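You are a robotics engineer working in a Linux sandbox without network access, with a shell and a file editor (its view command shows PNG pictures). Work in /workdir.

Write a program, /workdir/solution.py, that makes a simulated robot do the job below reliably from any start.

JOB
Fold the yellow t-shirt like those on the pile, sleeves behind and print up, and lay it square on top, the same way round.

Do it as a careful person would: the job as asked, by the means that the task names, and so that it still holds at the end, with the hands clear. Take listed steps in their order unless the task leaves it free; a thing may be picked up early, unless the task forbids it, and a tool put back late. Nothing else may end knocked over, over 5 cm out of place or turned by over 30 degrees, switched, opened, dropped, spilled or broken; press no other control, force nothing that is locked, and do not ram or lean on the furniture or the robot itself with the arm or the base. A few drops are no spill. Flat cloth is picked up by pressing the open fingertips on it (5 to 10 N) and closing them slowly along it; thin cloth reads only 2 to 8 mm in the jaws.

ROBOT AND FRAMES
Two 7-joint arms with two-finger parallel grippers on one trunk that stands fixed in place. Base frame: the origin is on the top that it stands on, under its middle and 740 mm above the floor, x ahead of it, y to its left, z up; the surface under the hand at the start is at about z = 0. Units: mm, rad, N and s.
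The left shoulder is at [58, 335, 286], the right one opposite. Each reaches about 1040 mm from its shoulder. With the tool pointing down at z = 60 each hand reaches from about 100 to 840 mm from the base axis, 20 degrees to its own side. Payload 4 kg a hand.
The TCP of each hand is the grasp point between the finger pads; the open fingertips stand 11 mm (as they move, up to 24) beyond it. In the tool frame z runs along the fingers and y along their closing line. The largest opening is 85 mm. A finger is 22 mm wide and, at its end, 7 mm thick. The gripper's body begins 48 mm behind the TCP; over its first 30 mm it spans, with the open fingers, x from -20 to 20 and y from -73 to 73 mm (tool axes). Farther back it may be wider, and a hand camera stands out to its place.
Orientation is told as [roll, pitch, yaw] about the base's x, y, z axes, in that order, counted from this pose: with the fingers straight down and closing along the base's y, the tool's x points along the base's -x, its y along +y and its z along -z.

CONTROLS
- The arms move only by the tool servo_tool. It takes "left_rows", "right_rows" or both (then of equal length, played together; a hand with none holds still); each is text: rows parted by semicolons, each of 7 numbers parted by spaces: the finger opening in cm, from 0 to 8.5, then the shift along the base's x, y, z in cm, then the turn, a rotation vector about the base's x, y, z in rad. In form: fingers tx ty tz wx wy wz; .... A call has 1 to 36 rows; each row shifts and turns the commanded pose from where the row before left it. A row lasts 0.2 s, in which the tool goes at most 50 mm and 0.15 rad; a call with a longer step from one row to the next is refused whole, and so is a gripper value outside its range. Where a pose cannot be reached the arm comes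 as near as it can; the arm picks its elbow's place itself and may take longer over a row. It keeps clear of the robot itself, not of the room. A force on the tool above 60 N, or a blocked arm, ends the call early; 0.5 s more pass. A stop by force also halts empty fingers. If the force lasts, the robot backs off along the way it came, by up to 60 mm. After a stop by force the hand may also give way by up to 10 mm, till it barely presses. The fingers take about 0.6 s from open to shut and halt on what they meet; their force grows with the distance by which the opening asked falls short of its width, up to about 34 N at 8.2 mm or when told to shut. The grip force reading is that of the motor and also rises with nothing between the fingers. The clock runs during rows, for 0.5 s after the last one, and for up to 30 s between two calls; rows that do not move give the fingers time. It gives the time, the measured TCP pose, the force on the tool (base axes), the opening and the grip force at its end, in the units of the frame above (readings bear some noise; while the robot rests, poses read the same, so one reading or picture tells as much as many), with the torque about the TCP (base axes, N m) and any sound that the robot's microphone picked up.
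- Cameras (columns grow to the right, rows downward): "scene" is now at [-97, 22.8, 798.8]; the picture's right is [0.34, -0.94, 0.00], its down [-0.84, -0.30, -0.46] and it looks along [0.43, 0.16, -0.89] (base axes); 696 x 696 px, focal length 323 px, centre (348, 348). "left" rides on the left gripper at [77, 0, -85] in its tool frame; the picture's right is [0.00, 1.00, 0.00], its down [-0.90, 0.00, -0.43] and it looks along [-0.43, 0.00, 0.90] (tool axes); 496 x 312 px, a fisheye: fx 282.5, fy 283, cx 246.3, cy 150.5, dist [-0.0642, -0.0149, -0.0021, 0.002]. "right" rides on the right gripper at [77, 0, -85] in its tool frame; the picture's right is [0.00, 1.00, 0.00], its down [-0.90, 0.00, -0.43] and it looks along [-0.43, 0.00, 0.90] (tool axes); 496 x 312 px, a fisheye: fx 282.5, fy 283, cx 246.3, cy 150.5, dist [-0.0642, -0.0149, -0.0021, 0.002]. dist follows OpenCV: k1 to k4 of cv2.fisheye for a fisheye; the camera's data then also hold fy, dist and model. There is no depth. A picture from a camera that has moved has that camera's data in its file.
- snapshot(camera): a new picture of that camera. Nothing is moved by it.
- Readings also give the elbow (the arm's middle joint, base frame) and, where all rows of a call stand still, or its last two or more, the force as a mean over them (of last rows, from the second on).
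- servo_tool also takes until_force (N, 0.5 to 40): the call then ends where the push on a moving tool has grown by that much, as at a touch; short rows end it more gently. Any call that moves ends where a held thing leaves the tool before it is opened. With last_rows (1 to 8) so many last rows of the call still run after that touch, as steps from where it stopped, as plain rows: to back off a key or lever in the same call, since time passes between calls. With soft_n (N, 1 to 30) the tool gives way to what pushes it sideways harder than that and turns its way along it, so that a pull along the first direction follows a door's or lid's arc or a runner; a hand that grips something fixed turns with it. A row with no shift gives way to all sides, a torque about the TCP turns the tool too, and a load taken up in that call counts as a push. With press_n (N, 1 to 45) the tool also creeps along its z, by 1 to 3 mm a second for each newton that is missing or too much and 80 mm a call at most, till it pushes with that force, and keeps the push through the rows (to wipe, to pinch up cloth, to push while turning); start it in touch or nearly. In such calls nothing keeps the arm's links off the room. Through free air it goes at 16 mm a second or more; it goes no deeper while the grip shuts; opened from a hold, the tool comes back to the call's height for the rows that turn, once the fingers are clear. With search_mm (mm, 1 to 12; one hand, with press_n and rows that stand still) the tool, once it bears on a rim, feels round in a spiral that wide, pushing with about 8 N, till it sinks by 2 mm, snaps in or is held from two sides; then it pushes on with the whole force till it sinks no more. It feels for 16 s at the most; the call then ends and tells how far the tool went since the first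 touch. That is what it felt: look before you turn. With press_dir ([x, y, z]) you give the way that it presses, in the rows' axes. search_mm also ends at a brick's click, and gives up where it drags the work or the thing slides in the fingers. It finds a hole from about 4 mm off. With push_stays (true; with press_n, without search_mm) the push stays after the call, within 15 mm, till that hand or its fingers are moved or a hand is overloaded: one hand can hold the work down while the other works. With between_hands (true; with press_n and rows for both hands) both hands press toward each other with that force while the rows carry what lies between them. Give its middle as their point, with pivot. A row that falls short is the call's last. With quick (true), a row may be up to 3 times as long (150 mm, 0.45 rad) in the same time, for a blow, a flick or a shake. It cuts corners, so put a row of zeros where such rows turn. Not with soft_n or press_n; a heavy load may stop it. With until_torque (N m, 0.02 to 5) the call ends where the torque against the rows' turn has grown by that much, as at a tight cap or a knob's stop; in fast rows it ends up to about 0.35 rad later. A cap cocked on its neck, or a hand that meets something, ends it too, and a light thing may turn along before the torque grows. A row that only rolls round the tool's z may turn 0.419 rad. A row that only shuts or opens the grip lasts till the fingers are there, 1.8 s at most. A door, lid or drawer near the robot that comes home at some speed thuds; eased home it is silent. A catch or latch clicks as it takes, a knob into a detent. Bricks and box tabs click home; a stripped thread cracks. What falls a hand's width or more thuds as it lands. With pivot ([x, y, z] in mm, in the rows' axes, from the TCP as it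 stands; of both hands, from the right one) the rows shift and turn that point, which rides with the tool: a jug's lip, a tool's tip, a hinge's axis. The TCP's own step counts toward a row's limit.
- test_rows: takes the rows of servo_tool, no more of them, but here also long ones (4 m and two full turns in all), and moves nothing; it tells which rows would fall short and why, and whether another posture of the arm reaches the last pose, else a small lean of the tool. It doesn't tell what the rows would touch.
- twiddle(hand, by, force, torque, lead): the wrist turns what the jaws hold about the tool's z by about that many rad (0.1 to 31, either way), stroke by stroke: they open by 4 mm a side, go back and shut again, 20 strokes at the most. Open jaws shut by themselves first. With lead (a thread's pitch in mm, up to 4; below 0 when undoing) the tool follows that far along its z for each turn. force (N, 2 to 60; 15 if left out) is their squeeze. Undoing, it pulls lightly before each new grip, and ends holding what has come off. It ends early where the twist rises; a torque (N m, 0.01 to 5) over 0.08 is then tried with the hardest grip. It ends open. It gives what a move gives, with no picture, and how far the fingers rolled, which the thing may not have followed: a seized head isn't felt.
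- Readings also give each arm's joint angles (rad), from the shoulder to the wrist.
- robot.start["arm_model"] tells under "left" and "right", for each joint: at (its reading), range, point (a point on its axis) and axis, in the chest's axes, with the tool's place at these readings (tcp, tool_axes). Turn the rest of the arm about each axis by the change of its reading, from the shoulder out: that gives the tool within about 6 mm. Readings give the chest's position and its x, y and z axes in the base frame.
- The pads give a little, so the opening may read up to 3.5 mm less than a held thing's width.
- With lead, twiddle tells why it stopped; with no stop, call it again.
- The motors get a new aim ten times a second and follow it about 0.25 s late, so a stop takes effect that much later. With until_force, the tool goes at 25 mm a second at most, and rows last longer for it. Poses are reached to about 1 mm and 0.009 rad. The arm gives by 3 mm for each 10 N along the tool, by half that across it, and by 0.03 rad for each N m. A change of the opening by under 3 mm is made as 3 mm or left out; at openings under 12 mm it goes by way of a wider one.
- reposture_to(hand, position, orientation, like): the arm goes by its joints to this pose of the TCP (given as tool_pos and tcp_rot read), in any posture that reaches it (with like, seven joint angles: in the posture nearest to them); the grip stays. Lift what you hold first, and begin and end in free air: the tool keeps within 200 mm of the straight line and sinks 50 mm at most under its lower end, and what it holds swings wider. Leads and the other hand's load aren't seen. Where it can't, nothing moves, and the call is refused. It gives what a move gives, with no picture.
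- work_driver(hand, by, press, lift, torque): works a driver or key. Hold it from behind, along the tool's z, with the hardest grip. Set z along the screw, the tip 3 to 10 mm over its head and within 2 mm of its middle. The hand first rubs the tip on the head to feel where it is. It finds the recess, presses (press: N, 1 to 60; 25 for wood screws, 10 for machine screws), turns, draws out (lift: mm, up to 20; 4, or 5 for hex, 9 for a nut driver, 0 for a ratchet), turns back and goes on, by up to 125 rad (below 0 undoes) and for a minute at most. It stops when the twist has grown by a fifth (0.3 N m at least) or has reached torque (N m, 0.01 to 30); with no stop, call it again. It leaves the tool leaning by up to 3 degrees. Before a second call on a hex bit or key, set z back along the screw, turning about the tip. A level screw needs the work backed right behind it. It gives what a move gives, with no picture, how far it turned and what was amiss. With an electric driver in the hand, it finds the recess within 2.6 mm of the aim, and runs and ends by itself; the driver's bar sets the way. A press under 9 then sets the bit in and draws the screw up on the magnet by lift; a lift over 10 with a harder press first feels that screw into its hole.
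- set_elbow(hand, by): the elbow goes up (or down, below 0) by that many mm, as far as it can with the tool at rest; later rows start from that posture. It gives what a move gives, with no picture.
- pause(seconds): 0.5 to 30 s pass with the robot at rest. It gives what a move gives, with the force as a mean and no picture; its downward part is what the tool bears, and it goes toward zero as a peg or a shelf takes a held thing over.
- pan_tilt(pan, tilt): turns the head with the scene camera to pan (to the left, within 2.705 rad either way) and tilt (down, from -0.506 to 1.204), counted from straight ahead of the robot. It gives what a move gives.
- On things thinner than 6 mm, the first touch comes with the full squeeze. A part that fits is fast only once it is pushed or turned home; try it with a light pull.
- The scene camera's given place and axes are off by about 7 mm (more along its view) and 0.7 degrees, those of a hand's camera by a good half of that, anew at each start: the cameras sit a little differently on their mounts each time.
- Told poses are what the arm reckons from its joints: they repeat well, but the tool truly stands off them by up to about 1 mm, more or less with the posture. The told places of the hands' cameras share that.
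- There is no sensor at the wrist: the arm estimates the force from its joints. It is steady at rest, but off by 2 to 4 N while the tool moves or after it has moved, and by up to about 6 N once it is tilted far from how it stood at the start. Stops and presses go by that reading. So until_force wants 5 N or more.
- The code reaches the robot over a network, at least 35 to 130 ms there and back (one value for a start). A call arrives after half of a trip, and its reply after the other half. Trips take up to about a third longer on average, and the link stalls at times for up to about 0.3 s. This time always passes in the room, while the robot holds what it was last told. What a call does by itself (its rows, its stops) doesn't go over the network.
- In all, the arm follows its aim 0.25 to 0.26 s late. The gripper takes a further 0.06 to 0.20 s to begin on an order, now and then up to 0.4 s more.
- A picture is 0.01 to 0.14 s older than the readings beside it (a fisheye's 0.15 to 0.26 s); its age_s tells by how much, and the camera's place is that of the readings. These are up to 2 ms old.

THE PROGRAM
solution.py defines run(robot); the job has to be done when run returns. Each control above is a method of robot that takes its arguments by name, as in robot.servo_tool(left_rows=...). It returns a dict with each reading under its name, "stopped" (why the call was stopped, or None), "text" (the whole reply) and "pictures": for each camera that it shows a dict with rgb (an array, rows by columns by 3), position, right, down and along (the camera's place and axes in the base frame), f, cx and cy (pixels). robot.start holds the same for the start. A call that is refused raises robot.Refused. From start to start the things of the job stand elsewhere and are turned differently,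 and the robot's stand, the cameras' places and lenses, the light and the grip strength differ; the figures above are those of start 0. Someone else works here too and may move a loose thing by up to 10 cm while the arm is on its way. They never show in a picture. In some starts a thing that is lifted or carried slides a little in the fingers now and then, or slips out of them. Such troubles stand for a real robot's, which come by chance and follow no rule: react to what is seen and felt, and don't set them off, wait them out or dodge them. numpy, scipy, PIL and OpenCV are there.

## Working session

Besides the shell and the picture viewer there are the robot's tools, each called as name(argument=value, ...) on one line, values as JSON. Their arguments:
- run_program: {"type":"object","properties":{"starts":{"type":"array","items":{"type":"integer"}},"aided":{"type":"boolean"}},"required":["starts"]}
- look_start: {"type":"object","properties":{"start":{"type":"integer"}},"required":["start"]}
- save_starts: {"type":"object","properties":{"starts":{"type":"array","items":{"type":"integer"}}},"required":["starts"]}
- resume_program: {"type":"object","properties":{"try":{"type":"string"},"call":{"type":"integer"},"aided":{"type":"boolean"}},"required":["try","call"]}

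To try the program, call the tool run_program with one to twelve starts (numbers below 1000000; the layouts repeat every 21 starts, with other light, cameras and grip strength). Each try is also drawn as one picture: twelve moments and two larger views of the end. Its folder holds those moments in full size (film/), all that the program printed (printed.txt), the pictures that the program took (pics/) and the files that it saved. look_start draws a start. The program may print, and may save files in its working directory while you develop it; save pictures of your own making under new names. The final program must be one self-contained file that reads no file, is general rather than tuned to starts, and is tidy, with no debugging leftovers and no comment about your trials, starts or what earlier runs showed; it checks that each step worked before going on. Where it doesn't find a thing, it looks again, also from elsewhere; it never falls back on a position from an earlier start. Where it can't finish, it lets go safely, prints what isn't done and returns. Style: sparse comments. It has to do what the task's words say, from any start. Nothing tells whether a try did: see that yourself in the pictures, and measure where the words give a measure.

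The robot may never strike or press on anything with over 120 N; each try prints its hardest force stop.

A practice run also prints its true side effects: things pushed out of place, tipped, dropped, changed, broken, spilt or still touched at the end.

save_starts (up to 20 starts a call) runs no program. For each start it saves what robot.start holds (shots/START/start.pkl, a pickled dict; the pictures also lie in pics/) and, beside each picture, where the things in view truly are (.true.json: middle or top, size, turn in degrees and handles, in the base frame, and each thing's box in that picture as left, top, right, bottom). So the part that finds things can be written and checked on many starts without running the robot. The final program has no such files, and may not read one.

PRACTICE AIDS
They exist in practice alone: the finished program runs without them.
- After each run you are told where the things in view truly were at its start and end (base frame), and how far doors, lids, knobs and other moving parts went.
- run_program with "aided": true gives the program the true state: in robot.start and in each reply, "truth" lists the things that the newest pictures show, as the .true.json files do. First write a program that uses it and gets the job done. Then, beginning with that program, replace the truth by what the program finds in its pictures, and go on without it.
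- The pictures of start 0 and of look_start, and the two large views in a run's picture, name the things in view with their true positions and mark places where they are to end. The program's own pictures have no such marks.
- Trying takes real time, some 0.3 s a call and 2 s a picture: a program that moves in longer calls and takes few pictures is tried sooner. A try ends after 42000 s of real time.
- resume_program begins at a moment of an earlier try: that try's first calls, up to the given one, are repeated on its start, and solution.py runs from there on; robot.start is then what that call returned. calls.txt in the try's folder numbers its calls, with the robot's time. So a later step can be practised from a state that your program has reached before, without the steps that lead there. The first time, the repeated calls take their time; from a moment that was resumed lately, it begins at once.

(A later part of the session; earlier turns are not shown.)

```bash
cd /workdir && cat src/c_arms.py
```

```text
# ---------------------------------------------------------------- moving the arms

# A path is an array of poses with two more columns: how firmly the jaws are to stay level, and the stage.
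FIRM, STAGE = 7, 8
APPROACH, DOWN, PINCH, CARRY, RELEASE, RETURN = range(6)
LEANS = grid(np.arange(-1.25, 1.3, 0.125), np.arange(-1.25, 1.3, 0.125))
LEANS = LEANS[norm(LEANS) < 1.26]
LEAN_STEPS = np.float32(norm(LEANS[:, None] - LEANS) ** 2)
UNSAFE = 1e5


def node(p, stage, firm=0.0):
    return np.r_[p[:7], firm, stage]


def halved(run):
    """A run of things with the middles between them put in."""
    twice = np.repeat(run, 2, axis=0)
    return (twice[1:] + twice[:-1]) / 2


def refined(paths):
    """The paths of the hands with nodes put in between, the same number for each."""
    counts = np.max([np.ceil(norm(np.diff(p[:, :3], axis=0)) / 94) for p in paths.values()], 0)
    stages = next(iter(paths.values()))[1:, STAGE]
    free = (stages == APPROACH) | (stages == RETURN)
    counts = np.maximum(counts, np.where(free, 4, 1)).astype(int)
    result = {}
    for hand, path in paths.items():
        nodes, base = [path[:1]], SHOULDER[hand][:2]
        for a, b, count, skirt in zip(path, path[1:], counts, free):
            leg = np.linspace(a, b, count + 1)[1:]
            leg[:, STAGE] = b[STAGE]
            leg[:-1, FIRM] = min(a[FIRM], b[FIRM])
            if skirt:
                least = min(270, norm(a[:2] - base), norm(b[:2] - base))
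                out = leg[:, :2] - base
                leg[:, :2] = base + unit(out) * np.maximum(norm(out), least)[:, None]
            nodes.append(leg)
        result[hand] = np.vstack(nodes)
    return result


class Track:
    """One hand's path, with what each lean of the tool would cost at each node."""

    def __init__(self, room, hand, path, extra=0.0, sway=np.zeros((1, 1, 3))):
        self.room, self.hand, self.path, self.extra = room, hand, path, extra
        self.poses = np.repeat(path[:, None, :7], len(LEANS), 1).astype(np.float32)
        # In a pinch both fingertips have to bear, so the tool leans only about the jaws' closing line.
        closing = perp(way(path[:, None, 3])) * np.isin(path[:, STAGE], (DOWN, PINCH))[:, None, None]
        tipped = dot(LEANS - path[:, None, 4:6], closing)
        self.poses[..., 4:6] = LEANS - closing * tipped[..., None]
        self.balls = (arm_balls(hand, self.poses) + sway[:, None]).astype(np.float32)
        self.cost = self.node_costs(self.poses, self.balls) + over(np.abs(tipped) - 0.09, 0.05)
        for end in (0, -1):
            self.cost[end] = np.where(np.arange(len(LEANS)) == norm(LEANS - path[end, 4:6]).argmin(), 0, 1e4)
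        self.bound = self.rating(self.cost.min(1))

    def node_costs(self, poses, balls):
        off = poses[..., 4:6] - self.path[:, None, 4:6]
        tipped = dot(off, perp(way(self.path[:, None, 3])))
        leaning = 1.5 * norm(off) ** 2 + self.path[:, FIRM, None] * (tipped ** 2 + 0.3 * norm(off) ** 2)
        return self.room.pose_cost(self.hand, poses, balls) + leaning

    def rating(self, costs):
        return self.extra + costs.max() + 0.1 * costs.sum()

    def solve(self, others=None):
        """The cheapest smooth run of leans clear of the other arm's balls, as (path, balls, cost)."""
        cost = self.cost
        if others is not None:
            clash = clash_cost(self.balls, others[:, None].astype(np.float32))
            cost = cost + np.vstack([0 * clash[:1], clash[1:]])
        steps = norm(np.diff(self.path[:, :3], axis=0))
        total, came_from = cost[0], []
        for step, here in zip(steps, cost[1:]):
            through = np.float32(total - total.min()) + LEAN_STEPS * np.float32(900 / (step + 4))
            came_from.append(through.argmin(1))
            total = through[np.arange(len(LEANS)), came_from[-1]] + here
        picks = [total.argmin()]
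        for back in came_from[::-1]:
            picks.append(back[picks[-1]])
        index = np.arange(len(cost)), np.array(picks[::-1])
        path = self.path.copy()
        path[1:-1, 4:6] = self.poses[index][1:-1, 4:6]
        path[1:-1, :3] += self.allowance(path)[1:-1]
        return path, self.balls[index], self.rating(cost[index])

    @staticmethod
    def allowance(path):
        """Shifts for a leaning hand, which bears and pinches with the lower corners of its fingertips."""
        x, y, _ = tool_axes(path)
        stage = path[:, STAGE]
        corner = np.clip(30 * x[stage == DOWN, 2].sum(), -9, 9)
        shifts = corner * x * ~np.isin(stage, (APPROACH, RETURN))[:, None]
        aloft = (stage == CARRY) & (np.roll(stage, -1) == CARRY)
        shifts[~aloft, 2] = (10 * np.abs(x[:, 2]) + (path[:, 6] / 2 + 4) * np.abs(y[:, 2]))[~aloft]
        return shifts

    def judge(self, path, balls, others, strain):
        """The cost of a solved path with the arm as it will really stand."""
        costs = self.node_costs(path[:, None], balls[:, None])[:, 0] + clash_cost(balls, others) + strain
        intrusion = self.room.intrusion(balls)
        gaps = clearance(halved(balls), halved(np.broadcast_to(others, balls.shape)))
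        unsafe = intrusion[1:].max() > max(10, intrusion[0]) or gaps[1:].min() < min(-8, gaps[0] - 3)
        return self.rating(costs[1:]) + UNSAFE * unsafe


class Arms:
    def __init__(self, robot):
        self.robot, self.reading = robot, robot.start
        self.opening = {hand: min(self.reading[hand + "_width"], 85.0) for hand in HANDS}
        self.room = self.home = None
        self.mount, self.chains = {}, {}
        for hand in HANDS:
            self.chains[hand] = Chain(robot.start["arm_model"][hand], robot.start["chest position"])
            camera, p = robot.start["pictures"][hand], self.pose(hand)
            axes = np.array(tool_axes(p))
            self.mount[hand] = dict(camera, position=axes @ (camera["position"] - p[:3]),
                                    **{name: axes @ camera[name] for name in ("right", "down", "along")})

    def pose(self, hand):
        turn = Rotation.from_euler("xyz", self.reading[hand + "_tcp_rot"])
        z = turn.apply(-UP)
        lean = unit(z[:2]) * np.arccos(np.clip(-z[2], -1, 1))
        tip = np.array(self.reading[hand + "_tool_pos"]) + TIP * z
        yaw = heading((Rotation.from_rotvec([-lean[1], lean[0], 0]) * turn).apply([-1, 0, 0]))
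        wound = azimuth(hand, tip) + self.joints(hand)[6] * SENSE[hand]
        return pose(tip, tip[2], wound + wrap(yaw - wound), self.opening[hand], lean)

    def joints(self, hand):
        return np.array(self.reading[hand + "_joint angles"], float)

    def balls(self, hand):
        p = self.pose(hand)
        return arm_balls(hand, p, self.reading[hand + "_elbow"] - arm_balls(hand, p)[ELBOW])

    def holds(self, hand, least=0.8):
        return self.opening[hand] < 20 and self.reading[hand + "_width"] > least

    def touching(self):
        pushed = any(norm(np.array(self.reading[hand + "_wrist_force"])) > 18 for hand in HANDS)
        return "a hand touches something" if pushed else None

    def picture(self, name, reply=None):
        """A camera's picture, with the parts of the robot that may hide things in it."""
        camera = (reply or self.robot.snapshot(camera=name))["pictures"][name]
        parts = [MAST]
        for hand in HANDS:
            chain = np.vstack([np.c_[self.balls(hand), BALL_RADII], (*SHOULDER[hand][:2], 20, 45)])
            if hand != name:
                p = self.pose(hand)
                _, y, z = tool_axes(p)
                parts.append([(*(p[:3] - back * z + side * y), 24) for back in (25, 60) for side in (-48, 48)])
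            parts.append(along_line(chain[ELBOW if hand == name else 0:], 35))
        return dict(camera, rgb=balanced(camera["rgb"]), robot=np.vstack(parts))

    def rows(self, paths, step, turn, paced=True):
        """Rows of servo_tool that lead from the present poses through the paths, at a pace the joints can keep."""
        def between(poses):
            x, y, z = tool_axes(poses)
            turns = Rotation.from_matrix(np.stack([x, y, z], -1))
            return np.c_[poses[1:, 6] / 10, np.diff(poses[:, :3] - TIP * z, axis=0) / 10,
                         (turns[1:] * turns[:-1].inv()).as_rotvec()]

        paths = {hand: np.vstack([self.pose(hand), path[:, :7]]) for hand, path in paths.items()}
        needs = [self.chains[hand].course(self.joints(hand), path)[2][1:] if paced else np.abs(np.diff(path[:, 3])) / 2
                 for hand, path in paths.items()]
        rows = {hand: [] for hand in paths}
        for i, count in enumerate(1 + np.max(needs, 0).astype(int)):
            while True:
                legs = {hand: between(np.linspace(path[i], path[i + 1], count + 1)) for hand, path in paths.items()}
                if all(norm(leg[:, 1:4]).max() * 10 <= step and norm(leg[:, 4:]).max() <= turn
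                       for leg in legs.values()):
                    break
                count += 1
            for hand, leg in legs.items():
                leg[:, 0] = paths[hand][i + 1, 6] / 10
                rows[hand].extend(leg)
        return rows

    @staticmethod
    def as_text(rows):
        return {hand + "_rows": "; ".join(" ".join(f"{v:.4f}" for v in row) for row in hand_rows)
                for hand, hand_rows in rows.items()}

    def play(self, rows, **options):
        """Returns why the arms stopped early, or None."""
        for first in range(0, len(next(iter(rows.values()))), 36):
            part = {hand: hand_rows[first:first + 36] for hand, hand_rows in rows.items()}
            self.reading = self.robot.servo_tool(**self.as_text(part), **options)
            if self.reading["stopped"]:
                for hand in rows:
                    if f"{hand} hand" in self.reading["stopped"] and "something outside" in self.reading["stopped"]:
                        self.room.widen_margin(self.balls(hand))
                return self.reading["stopped"]
            self.opening.update({hand: hand_rows[-1][0] * 10 for hand, hand_rows in part.items()})
        return None

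    def follow(self, paths, quick=False, slack=10.0, pace=1.0):
        """Moves through the paths; returns why the hands did not arrive, or None."""
        for _ in range(2):
            stopped = (self.play(self.rows(paths, 125, 0.42), quick=True) if quick
                       else self.play(self.rows(paths, 48 * pace, 0.145 * pace)))
            if stopped:
                return stopped
            if all(norm(self.pose(hand)[:3] - path[-1, :3]) < slack for hand, path in paths.items()):
                return None
            paths, quick = self.still_ahead(paths), False
        return "a hand fell short"

    def still_ahead(self, paths):
        gaps = sum(norm(path[:, :3] - self.pose(hand)[:3]) for hand, path in paths.items())
        first = min(gaps.argmin() + 1, len(gaps) - 1)
        return {hand: path[first:] for hand, path in paths.items()}

    def in_reach(self, paths):
        paths = {hand: path[path[:, STAGE] < RETURN][1:] for hand, path in paths.items()}
        count = len(next(iter(paths.values())))
        keep = np.unique(np.linspace(0, count - 1, min(count, 33)).round().astype(int))
        rows = self.rows({hand: path[keep] for hand, path in paths.items()}, 1000, 3, False)
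        try:
            return "fall short" not in self.robot.test_rows(**self.as_text(rows))["text"]
        except self.robot.Refused:
            return True

    def fitted(self, tracks):
        """The leans of the tracks fitted to each other, as (cost, paths)."""
        if len(tracks) == 1:
            (hand, track), = tracks.items()
            path, _, cost = track.solve(self.balls(OTHER[hand])[None])
            return cost, {hand: path}
        balls = {hand: track.solve()[1] for hand, track in tracks.items()}
        # The first pass yields only half of the way, so that both hands share the dodging.
        balls["left"] = (balls["left"] + tracks["left"].solve(balls["right"])[1]) / 2
        paths, costs = {}, {}
        for hand in ("right", "left", "right"):
            paths[hand], balls[hand], costs[hand] = tracks[hand].solve(balls[OTHER[hand]])
        return sum(costs.values()), paths

    def joined(self, tracks, bearable):
        """The best paths for the tracks, as (cost, paths), allowing for how the elbows will sway on them."""
        plans = []
        for _ in range(3):
            hoped, paths = self.fitted(tracks)
            balls, sway, strain = {hand: self.balls(hand) for hand in HANDS}, {}, {}
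            for hand, path in paths.items():
                elbows, strain[hand], _ = self.chains[hand].course(self.joints(hand), path)
                balls[hand] = arm_balls(hand, path, elbows - arm_balls(hand, path)[:, ELBOW])
                sway[hand] = balls[hand] - arm_balls(hand, np.c_[tracks[hand].path[:, :3], path[:, 3:]])
            cost = sum(tracks[hand].judge(path, balls[hand], balls[OTHER[hand]], strain[hand])
                       for hand, path in paths.items())
            plans.append((cost, paths))
            if cost < hoped + 4 or hoped > bearable + 10:
                break
            tracks = {hand: Track(self.room, hand, track.path, track.extra, sway[hand]) for hand, track in tracks.items()}
        return min(plans, key=lambda plan: plan[0])

    def move(self, goals, bearable=UNSAFE):
        """A move through free air; returns why the hands did not arrive, or None."""
        paths = refined({hand: np.array([node(self.pose(hand), APPROACH), node(goal, APPROACH)])
                         for hand, goal in goals.items()})
        cost, paths = self.joined({hand: Track(self.room, hand, path) for hand, path in paths.items()}, bearable)
        if cost >= bearable:
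            return "the way is not clear"
        return self.follow({hand: path[1:] for hand, path in paths.items()}, quick=True)

    def straighten(self, hand):
        """Brings a swayed elbow back over the line from the shoulder to the wrist."""
        p, joints = self.pose(hand), self.joints(hand)
        balls = arm_balls(hand, p)
        if abs(joints[2]) < 0.3 or self.room.intrusion(balls) > 0:
            return
        out = azimuth(hand, balls[WRIST])
        tilt = np.arcsin(dot(balls[ELBOW, :2] - SHOULDER[hand][:2], way(out)) / UPPER_ARM)
        like = [SENSE[hand] * out, tilt, 0, joints[3], 0, joints[5], SENSE[hand] * (p[3] - out)]
        with contextlib.suppress(self.robot.Refused):
            self.reading = self.robot.reposture_to(hand=hand, position=list(self.reading[hand + "_tool_pos"]),
                                                   orientation=list(self.reading[hand + "_tcp_rot"]),
                                                   like=[float(angle) for angle in like])

    def settle_in(self, room):
        """Chooses for each hand a place to wait, as far out to its own side as the room allows."""
        self.room, self.home = room, {}
        for hand in HANDS:
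            angles = np.arange(-1.4, 1.45, 0.1)
            poses = np.array([pose(SHOULDER[hand][:2] + 390 * way(a), 200, a, 85) for a in angles])
            balls = arm_balls(hand, poses)
            cost = room.pose_cost(hand, poses, balls) + over(room.intrusion(balls) + 40, 15)
            self.home[hand] = poses[np.argmin(cost + np.abs(angles + 0.7 * SENSE[hand]))]

    def go_home(self):
        low = {hand: self.pose(hand)[None] + np.eye(7)[2] * 90 for hand in HANDS if self.pose(hand)[2] < 80}
        if low:
            self.follow(low)
        for hands in (HANDS, HANDS[:1], HANDS[1:], HANDS[:1]):
            away = {hand: self.home[hand] for hand in hands if norm(self.pose(hand)[:4] - self.home[hand][:4]) > 12}
            if away:
                self.move(away)
            for hand in hands:
                self.straighten(hand)

    def open_up(self):
        shut = [hand for hand in HANDS if self.opening[hand] < 20]
        if shut:
            self.play({hand: [[4, 0, 0, 0, 0, 0, 0]] * 4 for hand in shut})

    def let_go(self):
        """Sets down what the hands hold, well within the table, and takes them clear."""
        holding = [hand for hand in HANDS if self.holds(hand)]
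        if holding:
            middle, xy = np.mean([self.pose(hand)[:2] for hand in holding], 0), self.room.map.xy
            place = xy.reshape(-1, 2)[np.argmin(self.room.heap_cost + (norm(xy - middle) / 200) ** 2)]
            if len(holding) == 1:
                self.move({OTHER[holding[0]]: self.home[OTHER[holding[0]]]})
            held = {hand: self.pose(hand) for hand in holding}
            for share, z in ((0.2, 420), (1, 420), (1, 90)):
                self.move({hand: pose(p[:2] + share * (place - middle), z, p[3], 0, p[4:6]) for hand, p in held.items()})
        self.open_up()
        self.go_home()


class Grip:
    """A pinch across the cloth's edge: one finger on the cloth, the other outside it and lower by the tilt.

    Strictness is the cost of a skew, and bulk what the jaws should read at least.
    """

    def __init__(self, edge, out, depth=28.0, z=0.0, strictness=2.0, tilt=0.0, bulk=1.85):
        self.out, self.z, self.strictness, self.tilt, self.bulk = unit(out), z, strictness, tilt, bulk
        self.at, self.opening = edge - self.out * depth, depth + 11


def errand_tracks(arms, errand):
    """For each hand of {hand: (grip, route)} the best ways to turn its jaws; a route's yaws count from the pinch."""
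    paths = {}
    for hand, (grip, route) in errand.items():
        over_it = pose(grip.at + grip.out * grip.opening / 2, grip.z + 90, 0, grip.opening)
        on_it = pose(over_it, grip.z + 7, 0, grip.opening)
        paths[hand] = np.array([node(arms.pose(hand), APPROACH), node(over_it, APPROACH, 5), node(on_it, DOWN, grip.strictness),
                                node(pose(grip.at, grip.z + 4, 0, 0), PINCH, grip.strictness), *route,
                                node(arms.home[hand], RETURN)])
    paths, tracks = refined(paths), {}
    for hand, path in paths.items():
        grip, stage = errand[hand][0], path[:, STAGE]
        reached, leaving = np.argmax(stage == DOWN) - 1, np.argmax(stage == RETURN) - 1
        tracks[hand] = []
        for skew, half_turns in itertools.product((0, -0.35, 0.35, -0.75, 0.75, -1.15, 1.15, -1.57, 1.57), range(-2, 3)):
            extra = grip.strictness * (abs(skew) + skew ** 2)
            if len(tracks[hand]) == 4 and extra > tracks[hand][2].bound:
                break
            turned = path.copy()
            turned[reached:leaving + 1, 3] += heading(perp(grip.out)) + half_turns * np.pi + skew
            turned[:reached + 1, 3] = np.linspace(path[0, 3], turned[reached, 3], reached + 1)
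            turned[leaving:, 3] = np.linspace(turned[leaving, 3], path[-1, 3], len(path) - leaving)
            wound = np.abs(turned[:, 3] - azimuth(hand, turned)).max()
            if wound < 3.0:
                out = way(heading(grip.out) + skew)
                turned[reached:reached + 2, :2] = grip.at + out * grip.opening / 2
                turned[reached:reached + 3, 4:6] = -out * grip.tilt
                tracks[hand].append(Track(arms.room, hand, turned, extra + 0.05 * wound))
                tracks[hand] = sorted(tracks[hand], key=lambda track: track.bound)[:4]
    return tracks


Plan = collections.namedtuple("Plan", "cost paths errand")


def choose_plan(arms, errands, good=12.0, bearable=150.0):
    """The plan for the best of (cost, errand) that the robot says it can follow, or None."""
    plans = []
    for extra, errand in errands:
        tracks, best = errand_tracks(arms, errand), bearable
        for picked in sorted(itertools.product(*tracks.values()), key=lambda p: sum(t.bound for t in p))[:8]:
            if sum(track.bound for track in picked) < best:
                plan = Plan(*arms.joined(dict(zip(tracks, picked)), best), errand)
                if plan.cost < good:
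                    if arms.in_reach(plan.paths):
                        return plan
                elif plan.cost < bearable:
                    plans.append((extra + plan.cost, plan))
                    best = min(best, plan.cost + 5)
    return next((plan for _, plan in sorted(plans, key=lambda pair: pair[0])[:14] if arms.in_reach(plan.paths)), None)


def pinch(arms, grips, open_at, shut_at):
    """Presses the open fingers down and shuts them, the inner one staying in place.

    A hand that gets too little tries again, wider and deeper in the cloth; returns each hand's shift.
    """
    inward = {hand: unit(shut_at[hand][:2] - open_at[hand][:2]) for hand in grips}
    hands, shifts = list(grips), {}
    for wider in (0, 12, 24):
        again, rows = {}, {}
        for hand in hands:
            opening, shifts[hand] = grips[hand].opening + wider, inward[hand] * 0.65 * wider
            deeper = open_at[hand][:7] + np.r_[inward[hand] * 0.15 * wider, np.zeros(5)]
            again[hand] = np.array([arms.pose(hand) + np.eye(7)[2] * 8, deeper + np.eye(7)[2] * 25, deeper])
            again[hand][:, 6] = 25, opening, opening
            rows[hand] = [[opening / 10, 0, 0, 0, 0, 0, 0]] * 4
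            rows[hand] += [[opening / 60 * left, *inward[hand] * opening / 120, 0, 0, 0, 0] for left in range(5, -1, -1)]
        if wider:
            arms.follow(again, slack=14)
        trouble = arms.play(rows, press_n=10, press_dir=[0, 0, -1])
        hands = [hand for hand in hands if not arms.holds(hand, grips[hand].bulk)]
        if trouble or not hands:
            break
    if trouble or not all(arms.holds(hand, 0.7 * grip.bulk) for hand, grip in grips.items()):
        arms.open_up()
        raise Miss(trouble or "the pinch came up empty")
    return shifts


def carry_out(arms, plan, pace):
    """Pinches the cloth, takes it along the plan's paths and lets go of it."""
    def part(stage):
        return {hand: path[1:][path[1:, STAGE] == stage] for hand, path in plan.paths.items()}

    trouble = arms.follow(part(APPROACH), quick=True) or arms.touching() or arms.follow(part(DOWN), slack=14)
    if trouble:
        raise Miss(trouble)
    shifts = pinch(arms, {hand: grip for hand, (grip, _) in plan.errand.items()},
                   *({hand: path[-1] for hand, path in part(stage).items()} for stage in (DOWN, PINCH)))
    carry, leave = part(CARRY), part(RELEASE)
    for hand, shift in shifts.items():
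        back = unit(carry[hand][-1, :2] - leave[hand][-1, :2]) * norm(shift)
        carry[hand][:, :2] += np.linspace(shift, back, len(carry[hand]))
        leave[hand][:, :2] += back
    # Cloth that comes to hang is let settle, and checked, before it is carried off and before it is laid.
    heights = next(iter(carry.values()))[:, 2]
    hanging = np.flatnonzero(heights > max(heights.max() - 16, 220)) + 1
    for leg in np.split(np.arange(len(heights)), sorted({*hanging[:1], *hanging[-1:]})):
        trouble = arms.follow({hand: path[leg] for hand, path in carry.items()}, pace=pace)
        if trouble or not all(arms.holds(hand) for hand in carry):
            raise Setback(trouble or "the cloth slipped out")
    trouble = arms.follow(leave, slack=25)
    if trouble:
        arms.open_up()
    else:
        arms.follow(part(RETURN), quick=True)
    arms.go_home()


# ---------------------------------------------------------------- routes

def release(xy, z, turn, out, lean=(0.0, 0.0), stroke=36.0):
    """Opens the jaws and strokes the pinched edge down flat on the way out."""
    return [node(pose(xy + out * 6, z + 2, turn, 24, lean), RELEASE, 3),
            node(pose(xy + out * 12, z + 3, turn, 24, lean), RELEASE, 3),
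            node(pose(xy + out * stroke, z + 10, turn, 24, lean), RELEASE, 1),
            node(pose(xy + out * stroke, z + 90, turn, 24), RELEASE)]


def fold_route(grip, end, z):
    """Takes a pinched edge over in an arc."""
    middle, half = (grip.at + end) / 2, (grip.at - end) / 2
    route = [node(pose(middle + half * np.cos(a), 4 + 0.8 * norm(half) * np.sin(a) + (z - 4) * a / np.pi, 0,
                       0, unit(half) * 0.25 * a / np.pi), CARRY, grip.strictness / 2)
             for a in np.linspace(0, np.pi, 7)[1:]]
    return route + release(end, z, 0, -unit(half), unit(half) * 0.25)


def haul_errand(grips, sides, lift_over, target, length, floor=0.0, drag=45.0, stroke=36.0, firm=0.0, turn=0.0):
    """Lifts the cloth till it hangs, and draws it out so that it trails from the target along its v."""
    start = np.mean([grip.at for grip in grips.values()], 0)
    if len(grips) == 2:
        bar = grips["left"].at - grips["right"].at
        turn = wrap(heading(target.u * sides["left"]) - np.pi / 2) - wrap(heading(bar) - np.pi / 2)
    base = max(grip.z for grip in grips.values())
    top, touch = length + max(floor + 35, base + 20, 45), target(0, length + drag)
    steps = [(start + (lift_over - start) * 0.2, base + 0.3 * length, 0), (lift_over, top, 0)]
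    count = 1 + int(abs(turn) / 0.45)
    steps += [(lift_over + (touch - lift_over) * k / count, top, turn * k / count) for k in range(1, count + 1)]
    steps += [(touch - target.v * 12, floor + length - 12, turn), (target(0, 40), floor + 32, turn),
              (target.origin, floor + 10, turn)]
    errand = {}
    for hand, grip in grips.items():
        arm = grip.at - start
        route = [node(pose(centre + norm(arm) * way(heading(arm) + angle), z, angle), CARRY, firm)
                 for centre, z, angle in steps]
        route[-1][FIRM] = max(firm, 3)
        errand[hand] = grip, route + release(route[-1][:2], floor + 8, turn, -target.v, stroke=stroke)
    return errand
```

```bash
cd /workdir && cat src/d_cloth.py
```

```text
# ---------------------------------------------------------------- the shirt

class Cloth:
    """The loose shirt as seen from above."""

    def __init__(self, view, mask):
        self.view, self.mask = view, mask
        self.gap = view.distance(mask)
        self.points = view.xy[mask][::5].astype(float)
        self.centre = self.points.mean(0)
        self.face_up = (view.blue() & mask).sum() * view.step ** 2 > 400
        contour = max(cv2.findContours(mask.astype(np.uint8), cv2.RETR_EXTERNAL, cv2.CHAIN_APPROX_NONE)[0], key=len)
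        contour = contour[::1 if cv2.contourArea(contour, True) > 0 else -1, 0] * view.step + view.low
        contour = ndimage.gaussian_filter1d(contour, 2, axis=0, mode="wrap")
        self.rim = along_line(np.vstack([contour, contour[:1]]), 3)
        ahead, behind = np.roll(self.rim, -9, 0) - self.rim, self.rim - np.roll(self.rim, 9, 0)
        self.bend = wrap(heading(ahead) - heading(behind))
        self.out = -perp(unit(unit(ahead) + unit(behind)))
        peaks = self.bend == ndimage.maximum_filter1d(self.bend, 17, mode="wrap")
        self.corners = np.flatnonzero(peaks & (self.bend > 0.5))

    def stretch(self, first, last):
        """The outline from one index to another, anticlockwise."""
        return self.rim[(first + np.arange((last - first) % len(self.rim) + 1)) % len(self.rim)]

    def slimness(self, corner, radius):
        """Near 1 for a narrow tip that sticks out, near 0 on a straight edge."""
        inside = (norm(self.points - self.rim[corner]) < radius).sum() * 5 * self.view.step ** 2
        return 1 - 2 * inside / (np.pi * radius ** 2)

    def reach(self, frame, u=None, v=None, side=1, width=8.0):
        """How far the cloth goes to one side along the line with this u, or with this v."""
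        uv = frame.local(self.points)
        across, along = (uv[:, 0] - u, uv[:, 1]) if v is None else (uv[:, 1] - v, uv[:, 0])
        along = side * along[np.abs(across) < width]
        if len(along) < 10:
            raise Setback("the shirt is not where it should be")
        return side * np.partition(along, -3)[-3]

    def fit(self, frame, marks):
        """The frame moved so that these (u, v) lie on the outline, and how far off each of them is."""
        middle = marks.mean(0)

        def moved(x):
            turned = Frame((0, 0), frame.angle + x[2] / 200)
            return Frame(frame(*middle) + x[:2] - turned(*middle), turned.angle)

        def misses(x):
            return self.view.read(self.gap, moved(x).world(marks)).astype(float)

        x = optimize.least_squares(misses, np.zeros(3), lambda at: optimize.approx_fprime(at, misses, 0.7),
                                   loss="soft_l1", f_scale=5).x
        return moved(x), misses(x)

    def hem(self):
        """The frame at the middle of the hem and the hem's width, if both its corners show."""
        found = []
        for first, last in itertools.permutations(self.corners, 2):
            a, b = self.rim[first], self.rim[last]
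            width, inward = norm(b - a), perp(unit(b - a))
            if not 265 < width < 342 or np.abs(dot(self.stretch(first, last) - a, inward)).max() > 23:
                continue
            sides = [self.rim[(corner + step * 35) % len(self.rim)] - self.rim[corner]
                     for corner, step in ((first, -1), (last, 1))]
            squares = dot(np.array(sides), inward) / 105
            if squares.min() > 0.66 and squares.mean() > 0.81:
                found.append((squares.min() - abs(width - 305) / 200, Frame((a + b) / 2, heading(inward)), width))
        return max(found, key=lambda hem: hem[0])[1:] if found else None

    def flat_frame(self, hem):
        """The shirt's frame if it lies spread out, else None."""
        frame, misses = self.fit(hem, outline_marks(HALF_WIDTH, HALF_WIDTH))
        u, v = frame.local(self.points).T
        if np.abs(misses).max() > 14 or np.abs(u[v < 200]).max(initial=0) > HALF_WIDTH + 20:
            return None
        sleeves = [self.reach(frame, v=300, side=side, width=35) * side for side in (-1, 1)]
        lengths = np.array([self.reach(frame, u=u, side=-1) for u in (-120, 0, 120)])
        return frame if min(sleeves) > 168 and np.abs(lengths + 5).max() < 18 else None

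    def strip_frame(self, frame):
        """The frame moved onto the middle line between the long creases, and turned part way to the collar."""
        heights = np.arange(170, 390, 30)
        for _ in range(2):
            slope, offset = np.polyfit(heights, self.sides(frame, heights).mean(0), 1)
            frame = Frame(frame(offset, 0), frame.angle + np.arctan(slope))
        shifts = grid(np.arange(-30, 31, 2), np.arange(-40, 41, 2))
        misses = self.view.read(self.gap, frame.world(outline_marks(86, 86) + shifts[:, None]))
        aside, ahead = shifts[np.minimum(np.abs(misses), 8).sum(1).argmin()]
        turned = Frame(frame(0, HALF_FOLD + ahead), frame.angle + 0.4 * aside / (LENGTH - HALF_FOLD))
        return Frame(turned(0, -HALF_FOLD), turned.angle)

    def sides(self, frame, heights):
        """The u of the outline at these v, for the lower side and for the upper one."""
        return np.array([[self.reach(frame, v=v, side=side) for v in heights] for side in (-1, 1)])

    def lower_edge(self, frame, across):
        return np.array([self.reach(frame, u=u, side=-1) for u in across])


def outline_marks(minus, plus):
    """Points of the sides, shoulders and collar that show while the shirt spans u from -minus to plus."""
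    top = along_line(HALF_OUTLINE[5:], 10)
    marks = []
    for side, span in ((-1, minus), (1, plus)):
        half = [(u, v) for u, v in top if u < span - 18]
        if span == HALF_WIDTH:
            half += [(HALF_WIDTH + v / 52, v) for v in np.arange(45, 230, 15)]
        marks.append(np.array(half) * (side, 1))
    return np.vstack(marks)


# ---------------------------------------------------------------- choosing where to lay the shirt

HEM_LINE, SLEEVE_LINE, HALF_FOLD, HEM_GOAL, CORNER_U = 71.0, 90.0, 219.0, 396.0, 60.0
HEM_HOLD, HEM_HANG, PACK_HOLD = 16.0, 412.0, -56.0


class Layout:
    """Quick estimates of how well the hands can work at places, for many places at once."""

    def __init__(self, room):
        self.room = room
        cells = room.map.xy[1::3, 1::3]
        near = room.beyond_edge(cells).max(-1) < 180
        leans = LEANS[(np.round(LEANS / 0.125) % 2 == 0).all(1)]
        self.tables, tops = {}, cv2.dilate(room.height, disc(3))
        for hand, z in itertools.product(HANDS, (10, 440)):
            poses = np.zeros((near.sum(), len(leans), 7), np.float32)
            poses[..., :2], poses[..., 4:6] = cells[near][:, None], leans
            poses[..., 2] = np.maximum(z, room.lookup(tops, cells[near]) + 10)[:, None]
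            poses[..., 3] = azimuth(hand, poses)
            balls = arm_balls(hand, poses).astype(np.float32)
            balls[..., CAMERA, :] = balls[..., PALM, None, :]
            table = np.full(near.shape, 60.0)
            cost = room.pose_cost(hand, poses, balls) + (4 if z < 100 else 1) * norm(leans) ** 2
            table[near] = np.minimum(cost.min(1), 60)
            table = cv2.GaussianBlur(cv2.resize(table, room.map.quality.shape[::-1]), (0, 0), 1.3)
            self.tables[hand, z < 100] = table + 0.3 * ((norm(room.map.xy - SHOULDER[hand][:2]) - 450) / 150) ** 2
        places = grid(*(np.arange(low, high, 20) for low, high in zip(room.low, room.high)))
        places = places[room.lookup(np.minimum(self.tables["left", True], self.tables["right", True]), places) < 8]
        places = places[room.beyond_edge(places).max(-1) < 0]
        angles = heading(room.normals[0]) + np.arange(24) * np.pi / 12
        self.spots = Frame(np.repeat(places, len(angles), 0), np.tile(angles, len(places)))

    def hand_cost(self, hand, xy, low=True):
        return self.room.lookup(self.tables[hand, low], xy)

    def pinch_cost(self, *places):
        return sum(self.room.lookup(self.room.pinch_cost, xy) for xy in places)

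    def cloth_cost(self, frames, outline):
        outline = np.asarray(outline, float)
        rim = along_line(np.vstack([outline, outline[:1]]), 45)
        inner = (rim[::3] + outline.mean(0)) / 2
        return sum(self.room.lookup(self.room.cloth_cost, frames(u, v)) for u, v in np.vstack([rim, inner]))

    def pair_cost(self, left, right, low=True):
        a, b = SHOULDER["left"][:2], SHOULDER["right"][:2]
        gap = np.minimum(gap_to_segment(left, b, right), gap_to_segment(right, a, left))
        crossed = ((dot(perp(left - a), b - a) * dot(perp(left - a), right - a) < 0)
                   & (dot(perp(right - b), a - b) * dot(perp(right - b), left - b) < 0))
        # Hands that are close together have to turn their cameras away from each other.
        wound = sum(np.minimum(over(np.abs(wrap(heading(own - other) - azimuth(hand, own))) - 2.3, 0.25), 5)
                    for hand, own, other in (("left", left, right), ("right", right, left)))
        return (self.hand_cost("left", left, low) + self.hand_cost("right", right, low)
                + over(135 - np.where(crossed, -30, gap), 28) + wound * (norm(left - right) < 170))

    def either_way(self, first, second):
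        """Costs of two runs of places with the left hand on the first, and with it on the second."""
        return np.array([sum(map(self.pair_cost, a, b)) for a, b in ((first, second), (second, first))])

    def pile_cost(self):
        """Of laying the packet on the pile with both hands, for either way of them."""
        return self.either_way(*[[self.room.pile(s * CORNER_U, v) for v in (PACK_HOLD, 140)] for s in (1, -1)])

    def place_cost(self, f):
        """Of a shirt lying in this frame, to be pinched there and turned to the pile's direction."""
        return (self.cloth_cost(f, OUTLINE) + 1.5 * wrap(f.angle - self.room.pile.angle - np.pi) ** 2
                + sum(self.pinch_cost(f(s * 145, 25), f(s * 195, 295), f(s * CORNER_U, -10)) for s in (-1, 1)))

    def folding_cost(self, f, two_handed):
        """Of the hands' work on a shirt that lies face down in this frame."""
        cost = self.either_way(*[[f(s * CORNER_U, 20), f(s * CORNER_U, HEM_GOAL)] for s in (-1, 1)]).min(0)
        for s in (-1, 1):
            cost = cost + self.either_way([f(s * 135, 25), f(s * 40, 25)], [f(s * 190, 295), f(-s * 10, 295)]).min(0)
        if two_handed:
            here, there = self.either_way(*[[f(s * CORNER_U, HALF_FOLD + 20)] for s in (-1, 1)]), self.pile_cost()
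            return cost + np.minimum(*(2 * a + b for a, b in zip(here, there - there.min())))
        places = f(0, HALF_FOLD + 20), self.room.pile(0, PACK_HOLD), self.room.pile(0, PACK_TOP)
        return cost + np.minimum(*(sum(self.hand_cost(hand, xy) for xy in places) for hand in HANDS))

    def lay_cost(self, sides, half, length):
        """Of drawing the cloth out at each spot, with the hands on these sides of it."""
        f = self.spots
        cost = self.room.lookup(self.room.fall_cost, f(0, length + 45)) * (1.0 if len(sides) == 1 else 0.15)
        for v, low in ((-20, True), (length + 45, False)):
            places = {hand: f(side * half, v) for hand, side in sides.items()}
            cost = cost + (self.pair_cost(places["left"], places["right"], low) if len(sides) == 2
                           else sum(self.hand_cost(hand, xy, low) for hand, xy in places.items()))
        return cost

    def hem_lay_cost(self):
        return np.minimum(*(self.lay_cost(dict(zip(HANDS, signs)), HALF_WIDTH - HEM_HOLD, HEM_HANG)
                            for signs in ((1, -1), (-1, 1))))

    def near(self, spot, distance):
        return (norm(self.spots.origin - spot.origin) < distance) & (np.abs(wrap(self.spots.angle - spot.angle)) < 0.3)

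    def best_spots(self, cost, count, apart=50):
        """Indices of the cheapest spots that are unlike each other."""
        for _ in range(count):
            best = cost.argmin()
            yield best
            cost = np.where(self.near(self.spots[best], apart), np.inf, cost)
```

```bash
cd /workdir && sed -n 1,290p src/e_job.py
```

```text
# ---------------------------------------------------------------- the job

ROUNDS, TIME_ALLOWED = 70, 2700.0


class Job:
    def __init__(self, robot):
        self.arms = Arms(robot)
        self.scenes = [self.arms.picture("scene", robot.start)]
        self.scene_shift = np.zeros(3)
        self.room = Room(self.scenes)
        self.arms.settle_in(self.room)
        self.layout = self.spot_cost = self.planned_for = self.laid_at = None
        self.random = np.random.default_rng(0)
        self.hem_tries = self.rumpled_lays = self.toss_tries = self.take_off_tries = self.stack_tries = 0
        self.fair_cost, self.two_handed = np.inf, True
        self.last_held = []

    # ------------------------------------------------------------ looking

    def scene(self):
        picture = self.arms.picture("scene")
        return dict(picture, position=picture["position"] + self.scene_shift)

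    def viewpoints(self, points, lacking, need, height, taken):
        """Hand poses that show the most of these points, best first."""
        options = []
        aim = points.mean(0)
        for hand in HANDS:
            x, y, turn, lean = grid(np.arange(-280, 281, 70), np.arange(-280, 281, 70),
                                    np.arange(-1.2, 1.3, 0.6), np.arange(-0.25, 1, 0.25)).T
            tips = aim + np.c_[x, y]
            out = azimuth(hand, tips)
            poses = np.c_[lifted(tips, height - 115), out + turn, way(out) * lean[:, None], np.full(len(x), 85)]
            balls = arm_balls(hand, poses)
            waiting = arm_balls(OTHER[hand], self.arms.home[OTHER[hand]])
            cost = self.room.pose_cost(hand, poses, balls) + clash_cost(balls, waiting, BALL_RADII + 25)
            poses, cost = poses[cost < 3], cost[cost < 3]
            axes, mount = np.stack(tool_axes(poses), 1)[:, None], self.arms.mount[hand]
            camera = dict(mount, **{name: mount[name] @ axes for name in ("right", "down", "along")},
                          position=poses[:, None, :3] + mount["position"] @ axes)
            spots = lifted(points, 10)
            shown = sharpness(camera, spots) * in_sight(camera, *project(camera, spots))
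            gain = ((shown > need * 1.1) + 0.4 * np.minimum(shown / need, 1.6)) @ lacking / lacking.sum()
            score = gain - 0.04 * cost - 0.05 * np.abs(poses[:, 3] - azimuth(hand, poses))
            for earlier_hand, earlier in taken:
                score -= 0.25 / len(taken) * (np.minimum(np.abs(poses[:, 3] - earlier[3]), 1)
                                              if earlier_hand == hand else 1.2)
                score -= (earlier_hand == hand) * (norm(poses[:, :2] - earlier[:2]) < 50)
            options += [(score[i], hand, poses[i]) for i in np.argsort(-score)[:3]]
        return [option[1:] for option in sorted(options, key=lambda option: -option[0])]

    def survey(self, wanted, z, height, most=5):
        """A top view in which the hands' cameras show the places that wanted(view) asks for."""
        view = TopView(self.room.low, self.room.high, z, 1.25)
        view.on_felt = self.room.beyond_edge(view.xy).max(-1) < -4

        def add(camera, weight):
            fresh = view.add(camera, weight)
            if self.room.pile is not None:
                foot, eye = self.room.pile_outline(9), camera["position"]
                top = eye[:2] + (foot - eye[:2]) * (eye[2] - z) / (eye[2] - self.room.pile_top)
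                view.behind_pile[fresh] = view.hull([*foot, *top])[fresh]

        self.arms.go_home()
        add(self.scene(), 0.2)
        need, taken = 170 / height, []
        while len(taken) < most:
            points = wanted(view)
            points = points[::1 + len(points) // 320]
            quality = view.read(view.quality, points)
            lacking = (quality < need * 0.9) + 3 * (quality < 0.01)
            if lacking.mean() < 0.03:
                break
            for hand, goal in self.viewpoints(points[lacking > 0], lacking[lacking > 0], need, height, taken):
                if taken and taken[-1][0] != hand:
                    self.arms.go_home()
                if not self.arms.move({hand: goal}, 20):
                    break
            else:
                break
            taken.append((hand, goal))
            add(self.arms.picture(hand), 1)
        self.arms.go_home()
        return view

    def table_points(self, view):
        points = view.xy[::32, ::32].reshape(-1, 2)
        return points[self.room.beyond_edge(points).max(-1) < 0]

    def shirt_mask(self, view):
        cloth = opened(view.garments() & ~view.behind_pile, 4 / view.step)
        parts = pieces(cloth & (self.room.beyond_edge(view.xy).max(-1) < 60), 5000 / view.step ** 2)
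        return ndimage.binary_fill_holes(parts[0]) if parts else None

    def see_shirt(self, height, z=4.0):
        def wanted(view):
            mask = self.shirt_mask(view)
            if mask is None:
                return self.table_points(view)
            gap = np.where(view.behind_pile, np.inf, view.distance(mask))
            points = np.vstack([view.xy[::14, ::14][np.abs(gap[::14, ::14]) < 20], view.xy[::50, ::50][gap[::50, ::50] < 0]])
            posts = np.array([MAST[0, :2], *(shoulder[:2] for shoulder in SHOULDER.values())])
            return points[norm(points[:, None] - posts).min(1) > 72]

        view = self.survey(wanted, z, height, 4)
        mask = self.shirt_mask(view)
        if mask is None:
            raise Setback("the shirt is not in sight")
        return Cloth(view, mask)

    def see_pile(self):
        """Finds the pile, or finds it anew in case it was moved."""
        known = self.room.pile

        def packs(view):
            return [pack for pack in find_packs(view) if pack[0] > 0.3
                    and (known is None or norm(pack[1].origin - known.origin) < 160)]

        def wanted(view):
            frame = next((pack[1] for pack in packs(view)), known)
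            if frame is None:
                yellow = view.grown(view.yellow(), 40)[::16, ::16]
                return np.vstack([view.xy[::16, ::16][yellow], self.table_points(view)[::3]])
            return frame.world(grid(np.arange(-105, 106, 30), np.arange(-90, 161, 25)))

        view = self.survey(wanted, 2 * PACK_HEIGHT, 370, 3 if known else 6)
        found = packs(view)
        if found:
            self.room.note_pile(found[0][1], 2 * PACK_HEIGHT)
        return view if found else None

    def watch_pile(self):
        """Looks closely at the pile unless the scene camera shows it where it was."""
        place = self.room.pile.origin
        view = TopView(place - 260, place + 260, self.room.pile_top, 2)
        view.add(self.scene())
        if not any(norm(frame.origin - place) < 14 for _, frame, _ in find_packs(view)):
            self.see_pile()

    def take_bearings(self):
        """Finds the pile, and charts the room again with the scene camera set right by the hands' cameras."""
        close = self.see_pile() or self.see_pile()
        if close is None:
            raise Stuck("no pile of folded shirts is in sight")
        self.scenes.append(self.scene())
        far = TopView(self.room.low, self.room.high, close.z, close.step)
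        for picture in self.scenes:
            far.add(picture)
        weight = ((close.quality > 0.2) & (far.quality > 0))[::2, ::2].astype(np.float32)
        near_yellow, far_yellow = (view.yellow()[::2, ::2].astype(np.float32) * 2 - 1 for view in (close, far))
        fits = cv2.matchTemplate(far_yellow * (far.quality > 0)[::2, ::2], (near_yellow * weight)[16:-16, 16:-16], cv2.TM_CCORR)
        self.scene_shift[:2] = (16 - np.array(cv2.minMaxLoc(fits)[3])) * 2 * close.step
        room = Room([dict(picture, position=picture["position"] + self.scene_shift) for picture in self.scenes])
        room.note_pile(self.room.pile, self.room.pile_top)
        self.room = room
        self.arms.settle_in(room)

    # ------------------------------------------------------------ spreading

    def times_held(self, place):
        """How many times running the cloth at this place has been taken up with two hands."""
        return max((times for where, times in self.last_held if norm(place - where) < 70), default=0)

    def act(self, groups, good=12.0, pace=1.0):
        """Carries out the best errand of the first group that has one within reach."""
        self.arms.go_home()
        for errands in groups:
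            plan = choose_plan(self.arms, errands, good)
            if plan:
                self.last_held = [(route[-5][:2], self.times_held(grip.at) + 1 if len(plan.errand) == 2 else 0.1)
                                  for grip, route in plan.errand.values()]
                return carry_out(self.arms, plan, pace)
        raise Setback("the hands cannot get at the shirt")

    def lay_options(self, grips, length, future, sides=None):
        """Ways to lift the cloth by these grips and draw it out, as (cost, grips by hand, sides, spot)."""
        options = []
        half = norm(grips[0].at - grips[-1].at) / 2
        for hands in itertools.permutations(HANDS, len(grips)):
            held = dict(zip(hands, grips))
            pick = (self.layout.pair_cost(held["left"].at, held["right"].at) if len(grips) == 2
                    else self.layout.hand_cost(hands[0], grips[0].at))
            for signs in [sides] if sides else [(1, -1), (-1, 1)][:len(grips)]:
                placed = dict(zip(hands, signs))
                cost = pick + future + self.layout.lay_cost(placed, half, length)
                options += [(cost[i], held, placed, self.layout.spots[i]) for i in self.layout.best_spots(cost, 3)]
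        return sorted(options, key=lambda option: option[0])[:6]

    @staticmethod
    def hauls(centre, options, length):
        for cost, held, sides, spot in options:
            if cost < 150:
                bar = np.mean([grip.at for grip in held.values()], 0)
                yield cost, haul_errand(held, sides, (bar + centre) / 2, spot, length)

    def both_ways(self, a, b):
        """Cost for places that are to be pinched next, with either hand at either of them."""
        ways = self.layout.either_way([a], [b])
        return self.layout.pinch_cost(a, b) + ways.min(0) + 0.6 * np.minimum(ways.max(0), 15)

    def tosses(self, cloth):
        """Groups of errands that open the shirt up by two of its corners, or else by one; fresh corners come first."""
        layout, f, rim = self.layout, self.layout.spots, cloth.rim
        self.toss_tries += 1
        grips = {i: Grip(rim[i], cloth.out[i], 26) for i in cloth.corners}
        merit = {i: cloth.slimness(i, 120) - 0.002 * layout.pinch_cost(grip.at)
                 + self.random.normal() * 0.04 * np.clip(self.toss_tries - 3, 0, 6) for i, grip in grips.items()}
        held = {i: self.times_held(rim[i]) for i in grips}
        tip = {i: merit[i] + cloth.slimness(i, 60) for i in grips if held[i] < 2}
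        pairs = [(norm(rim[a] - rim[b]) / 125 + tip[a] + tip[b], a, b) for a, b in itertools.combinations(tip, 2)
                 if norm(rim[a] - rim[b]) > 300 and not (held[a] and held[b]) and self.toss_tries % 6]
        for _, a, b in sorted(pairs, reverse=True)[:3]:
            half = norm(rim[a] - rim[b]) / 2
            future = (layout.cloth_cost(f, [(half, -25), (165, 320), (-165, 320), (-half, -25)])
                      + self.both_ways(f(-140, 285), f(140, 285)) + layout.fall_cost(f(0, 150)))
            yield self.hauls(cloth.centre, self.lay_options([grips[a], grips[b]], 340, future), 340)
        ranked = sorted(grips, key=lambda i: 0.5 * (held[i] > 0) - merit[i] - norm(rim[i] - cloth.centre) / 600)
        roomiest = cloth.points[np.argmin(layout.pinch_cost(cloth.points) + cloth.view.read(cloth.gap, cloth.points) / 9)]
        for grip in [grips[i] for i in ranked[:5]] + [Grip(roomiest + (14, 0), (1, 0), strictness=0.3)]:
            yield self.draw_outs(cloth.centre, grip)

    def draw_outs(self, centre, grip):
        """Errands that lift the shirt by one hand and lay it out long."""
        layout, f = self.layout, self.layout.spots
        future = (layout.cloth_cost(f, [(35, -30), (115, 260), (70, 450), (-70, 450), (-115, 260), (-35, -30)])
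                  + layout.pinch_cost(f(0, -10), f(0, 430)) + layout.fall_cost(f(0, 0), f(60, 250), f(-60, 250))
                  + sum(layout.either_way([f(0, 0)], [f(u, 410)]).min(0) for u in (-50, 50)))
        return self.hauls(centre, self.lay_options([grip], 450, future), 450)

    def hem_lays(self, cloth, hem, width):
        """Groups of errands that lay the shirt flat and face down for folding, or else let the hands change sides."""
        layout, f = self.layout, self.layout.spots
        grips = [Grip(hem(u, cloth.reach(hem, u=u, side=-1)), -hem.v, 26, strictness=4)
                 for u in np.array([1, -1]) * (width / 2 - HEM_HOLD)]
        half = norm(grips[0].at - grips[1].at) / 2
        again = self.both_ways(f(-half, 0), f(half, 0))
        future = self.spot_cost - self.spot_cost.min() + 0.3 * again
        options = self.lay_options(grips, HEM_HANG, future, (-1, 1) if cloth.face_up else (1, -1))
        self.hem_tries += 1
        if options[0][0] < 1.3 * (future + layout.hem_lay_cost()).min() + 12 * self.hem_tries:
            yield self.hauls(cloth.centre, options, HEM_HANG)
        future = layout.cloth_cost(f, OUTLINE - (0, 20)) + 2 * again
        yield self.hauls(cloth.centre, self.lay_options(grips, HEM_HANG, future), HEM_HANG)

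    def spread(self, cloth):
        """The shirt's frame if it is ready for folding; else takes a step toward that."""
        hem = cloth.hem()
        frame = hem and cloth.flat_frame(hem[0])
        if frame and not cloth.face_up:
            if self.rehearse(cloth, frame, self.fair_cost) < self.fair_cost:
                self.hem_tries = self.rumpled_lays = self.toss_tries = 0
                return frame
            self.spot_cost = self.spot_cost + 12 * self.layout.near(Frame(frame(0, 20), frame.angle), 50)
            self.fair_cost += 8
        self.rumpled_lays = 0 if frame else self.rumpled_lays + (self.hem_tries > 0)
        if hem and self.rumpled_lays < 2:
            return self.act(itertools.chain(self.hem_lays(cloth, *hem), self.tosses(cloth)))
        self.hem_tries = self.rumpled_lays = 0
        return self.act(self.tosses(cloth))

    # ------------------------------------------------------------ folding

    def folds(self, moves, z):
        """Errands that take each (grip, end) over with one hand."""
        errands = []
        for hands in itertools.permutations(HANDS):
            errand = {hand: (grip, fold_route(grip, end, z)) for hand, (grip, end) in zip(hands, moves)}
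            errands.append((self.layout.pair_cost(errand["left"][0].at, errand["right"][0].at), errand))
        return sorted(errands, key=lambda errand: errand[0])

    def side_folds(self, cloth, frame, side, further=0.0):
        moves = []
        for v, line in ((cloth.reach(frame, u=side * 135, side=-1) + 20 + further, HEM_LINE), (305, SLEEVE_LINE)):
            grip = Grip(frame(cloth.reach(frame, v=v, side=side), v), frame.u * side, 28 + further, strictness=4)
            moves.append((grip, frame(2 * side * line - frame.local(grip.at)[0], v)))
        return self.folds(moves, 10)

    def half_folds(self, cloth, frame, further=0.0):
        across = cloth.sides(frame, [45])[:, 0] + np.array([1, -1]) * (14 + further)
        hem = cloth.lower_edge(frame, across + (8, -8))
        return self.folds([(Grip(frame(u, v), -frame.v, 33, strictness=8, tilt=0.06),
                            frame(u - across.mean(), HEM_GOAL + hem.mean() - v)) for u, v in zip(across, hem)], 16)

    def stackings(self, packet, frame, further=0.0):
        """Errands that take the packet by its fold, turn it over and draw it onto the pile."""
        layout, pile, top = self.layout, self.room.pile, self.room.pile_top
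        fold = packet.lower_edge(frame, (-50, 0, 50)).mean()
```

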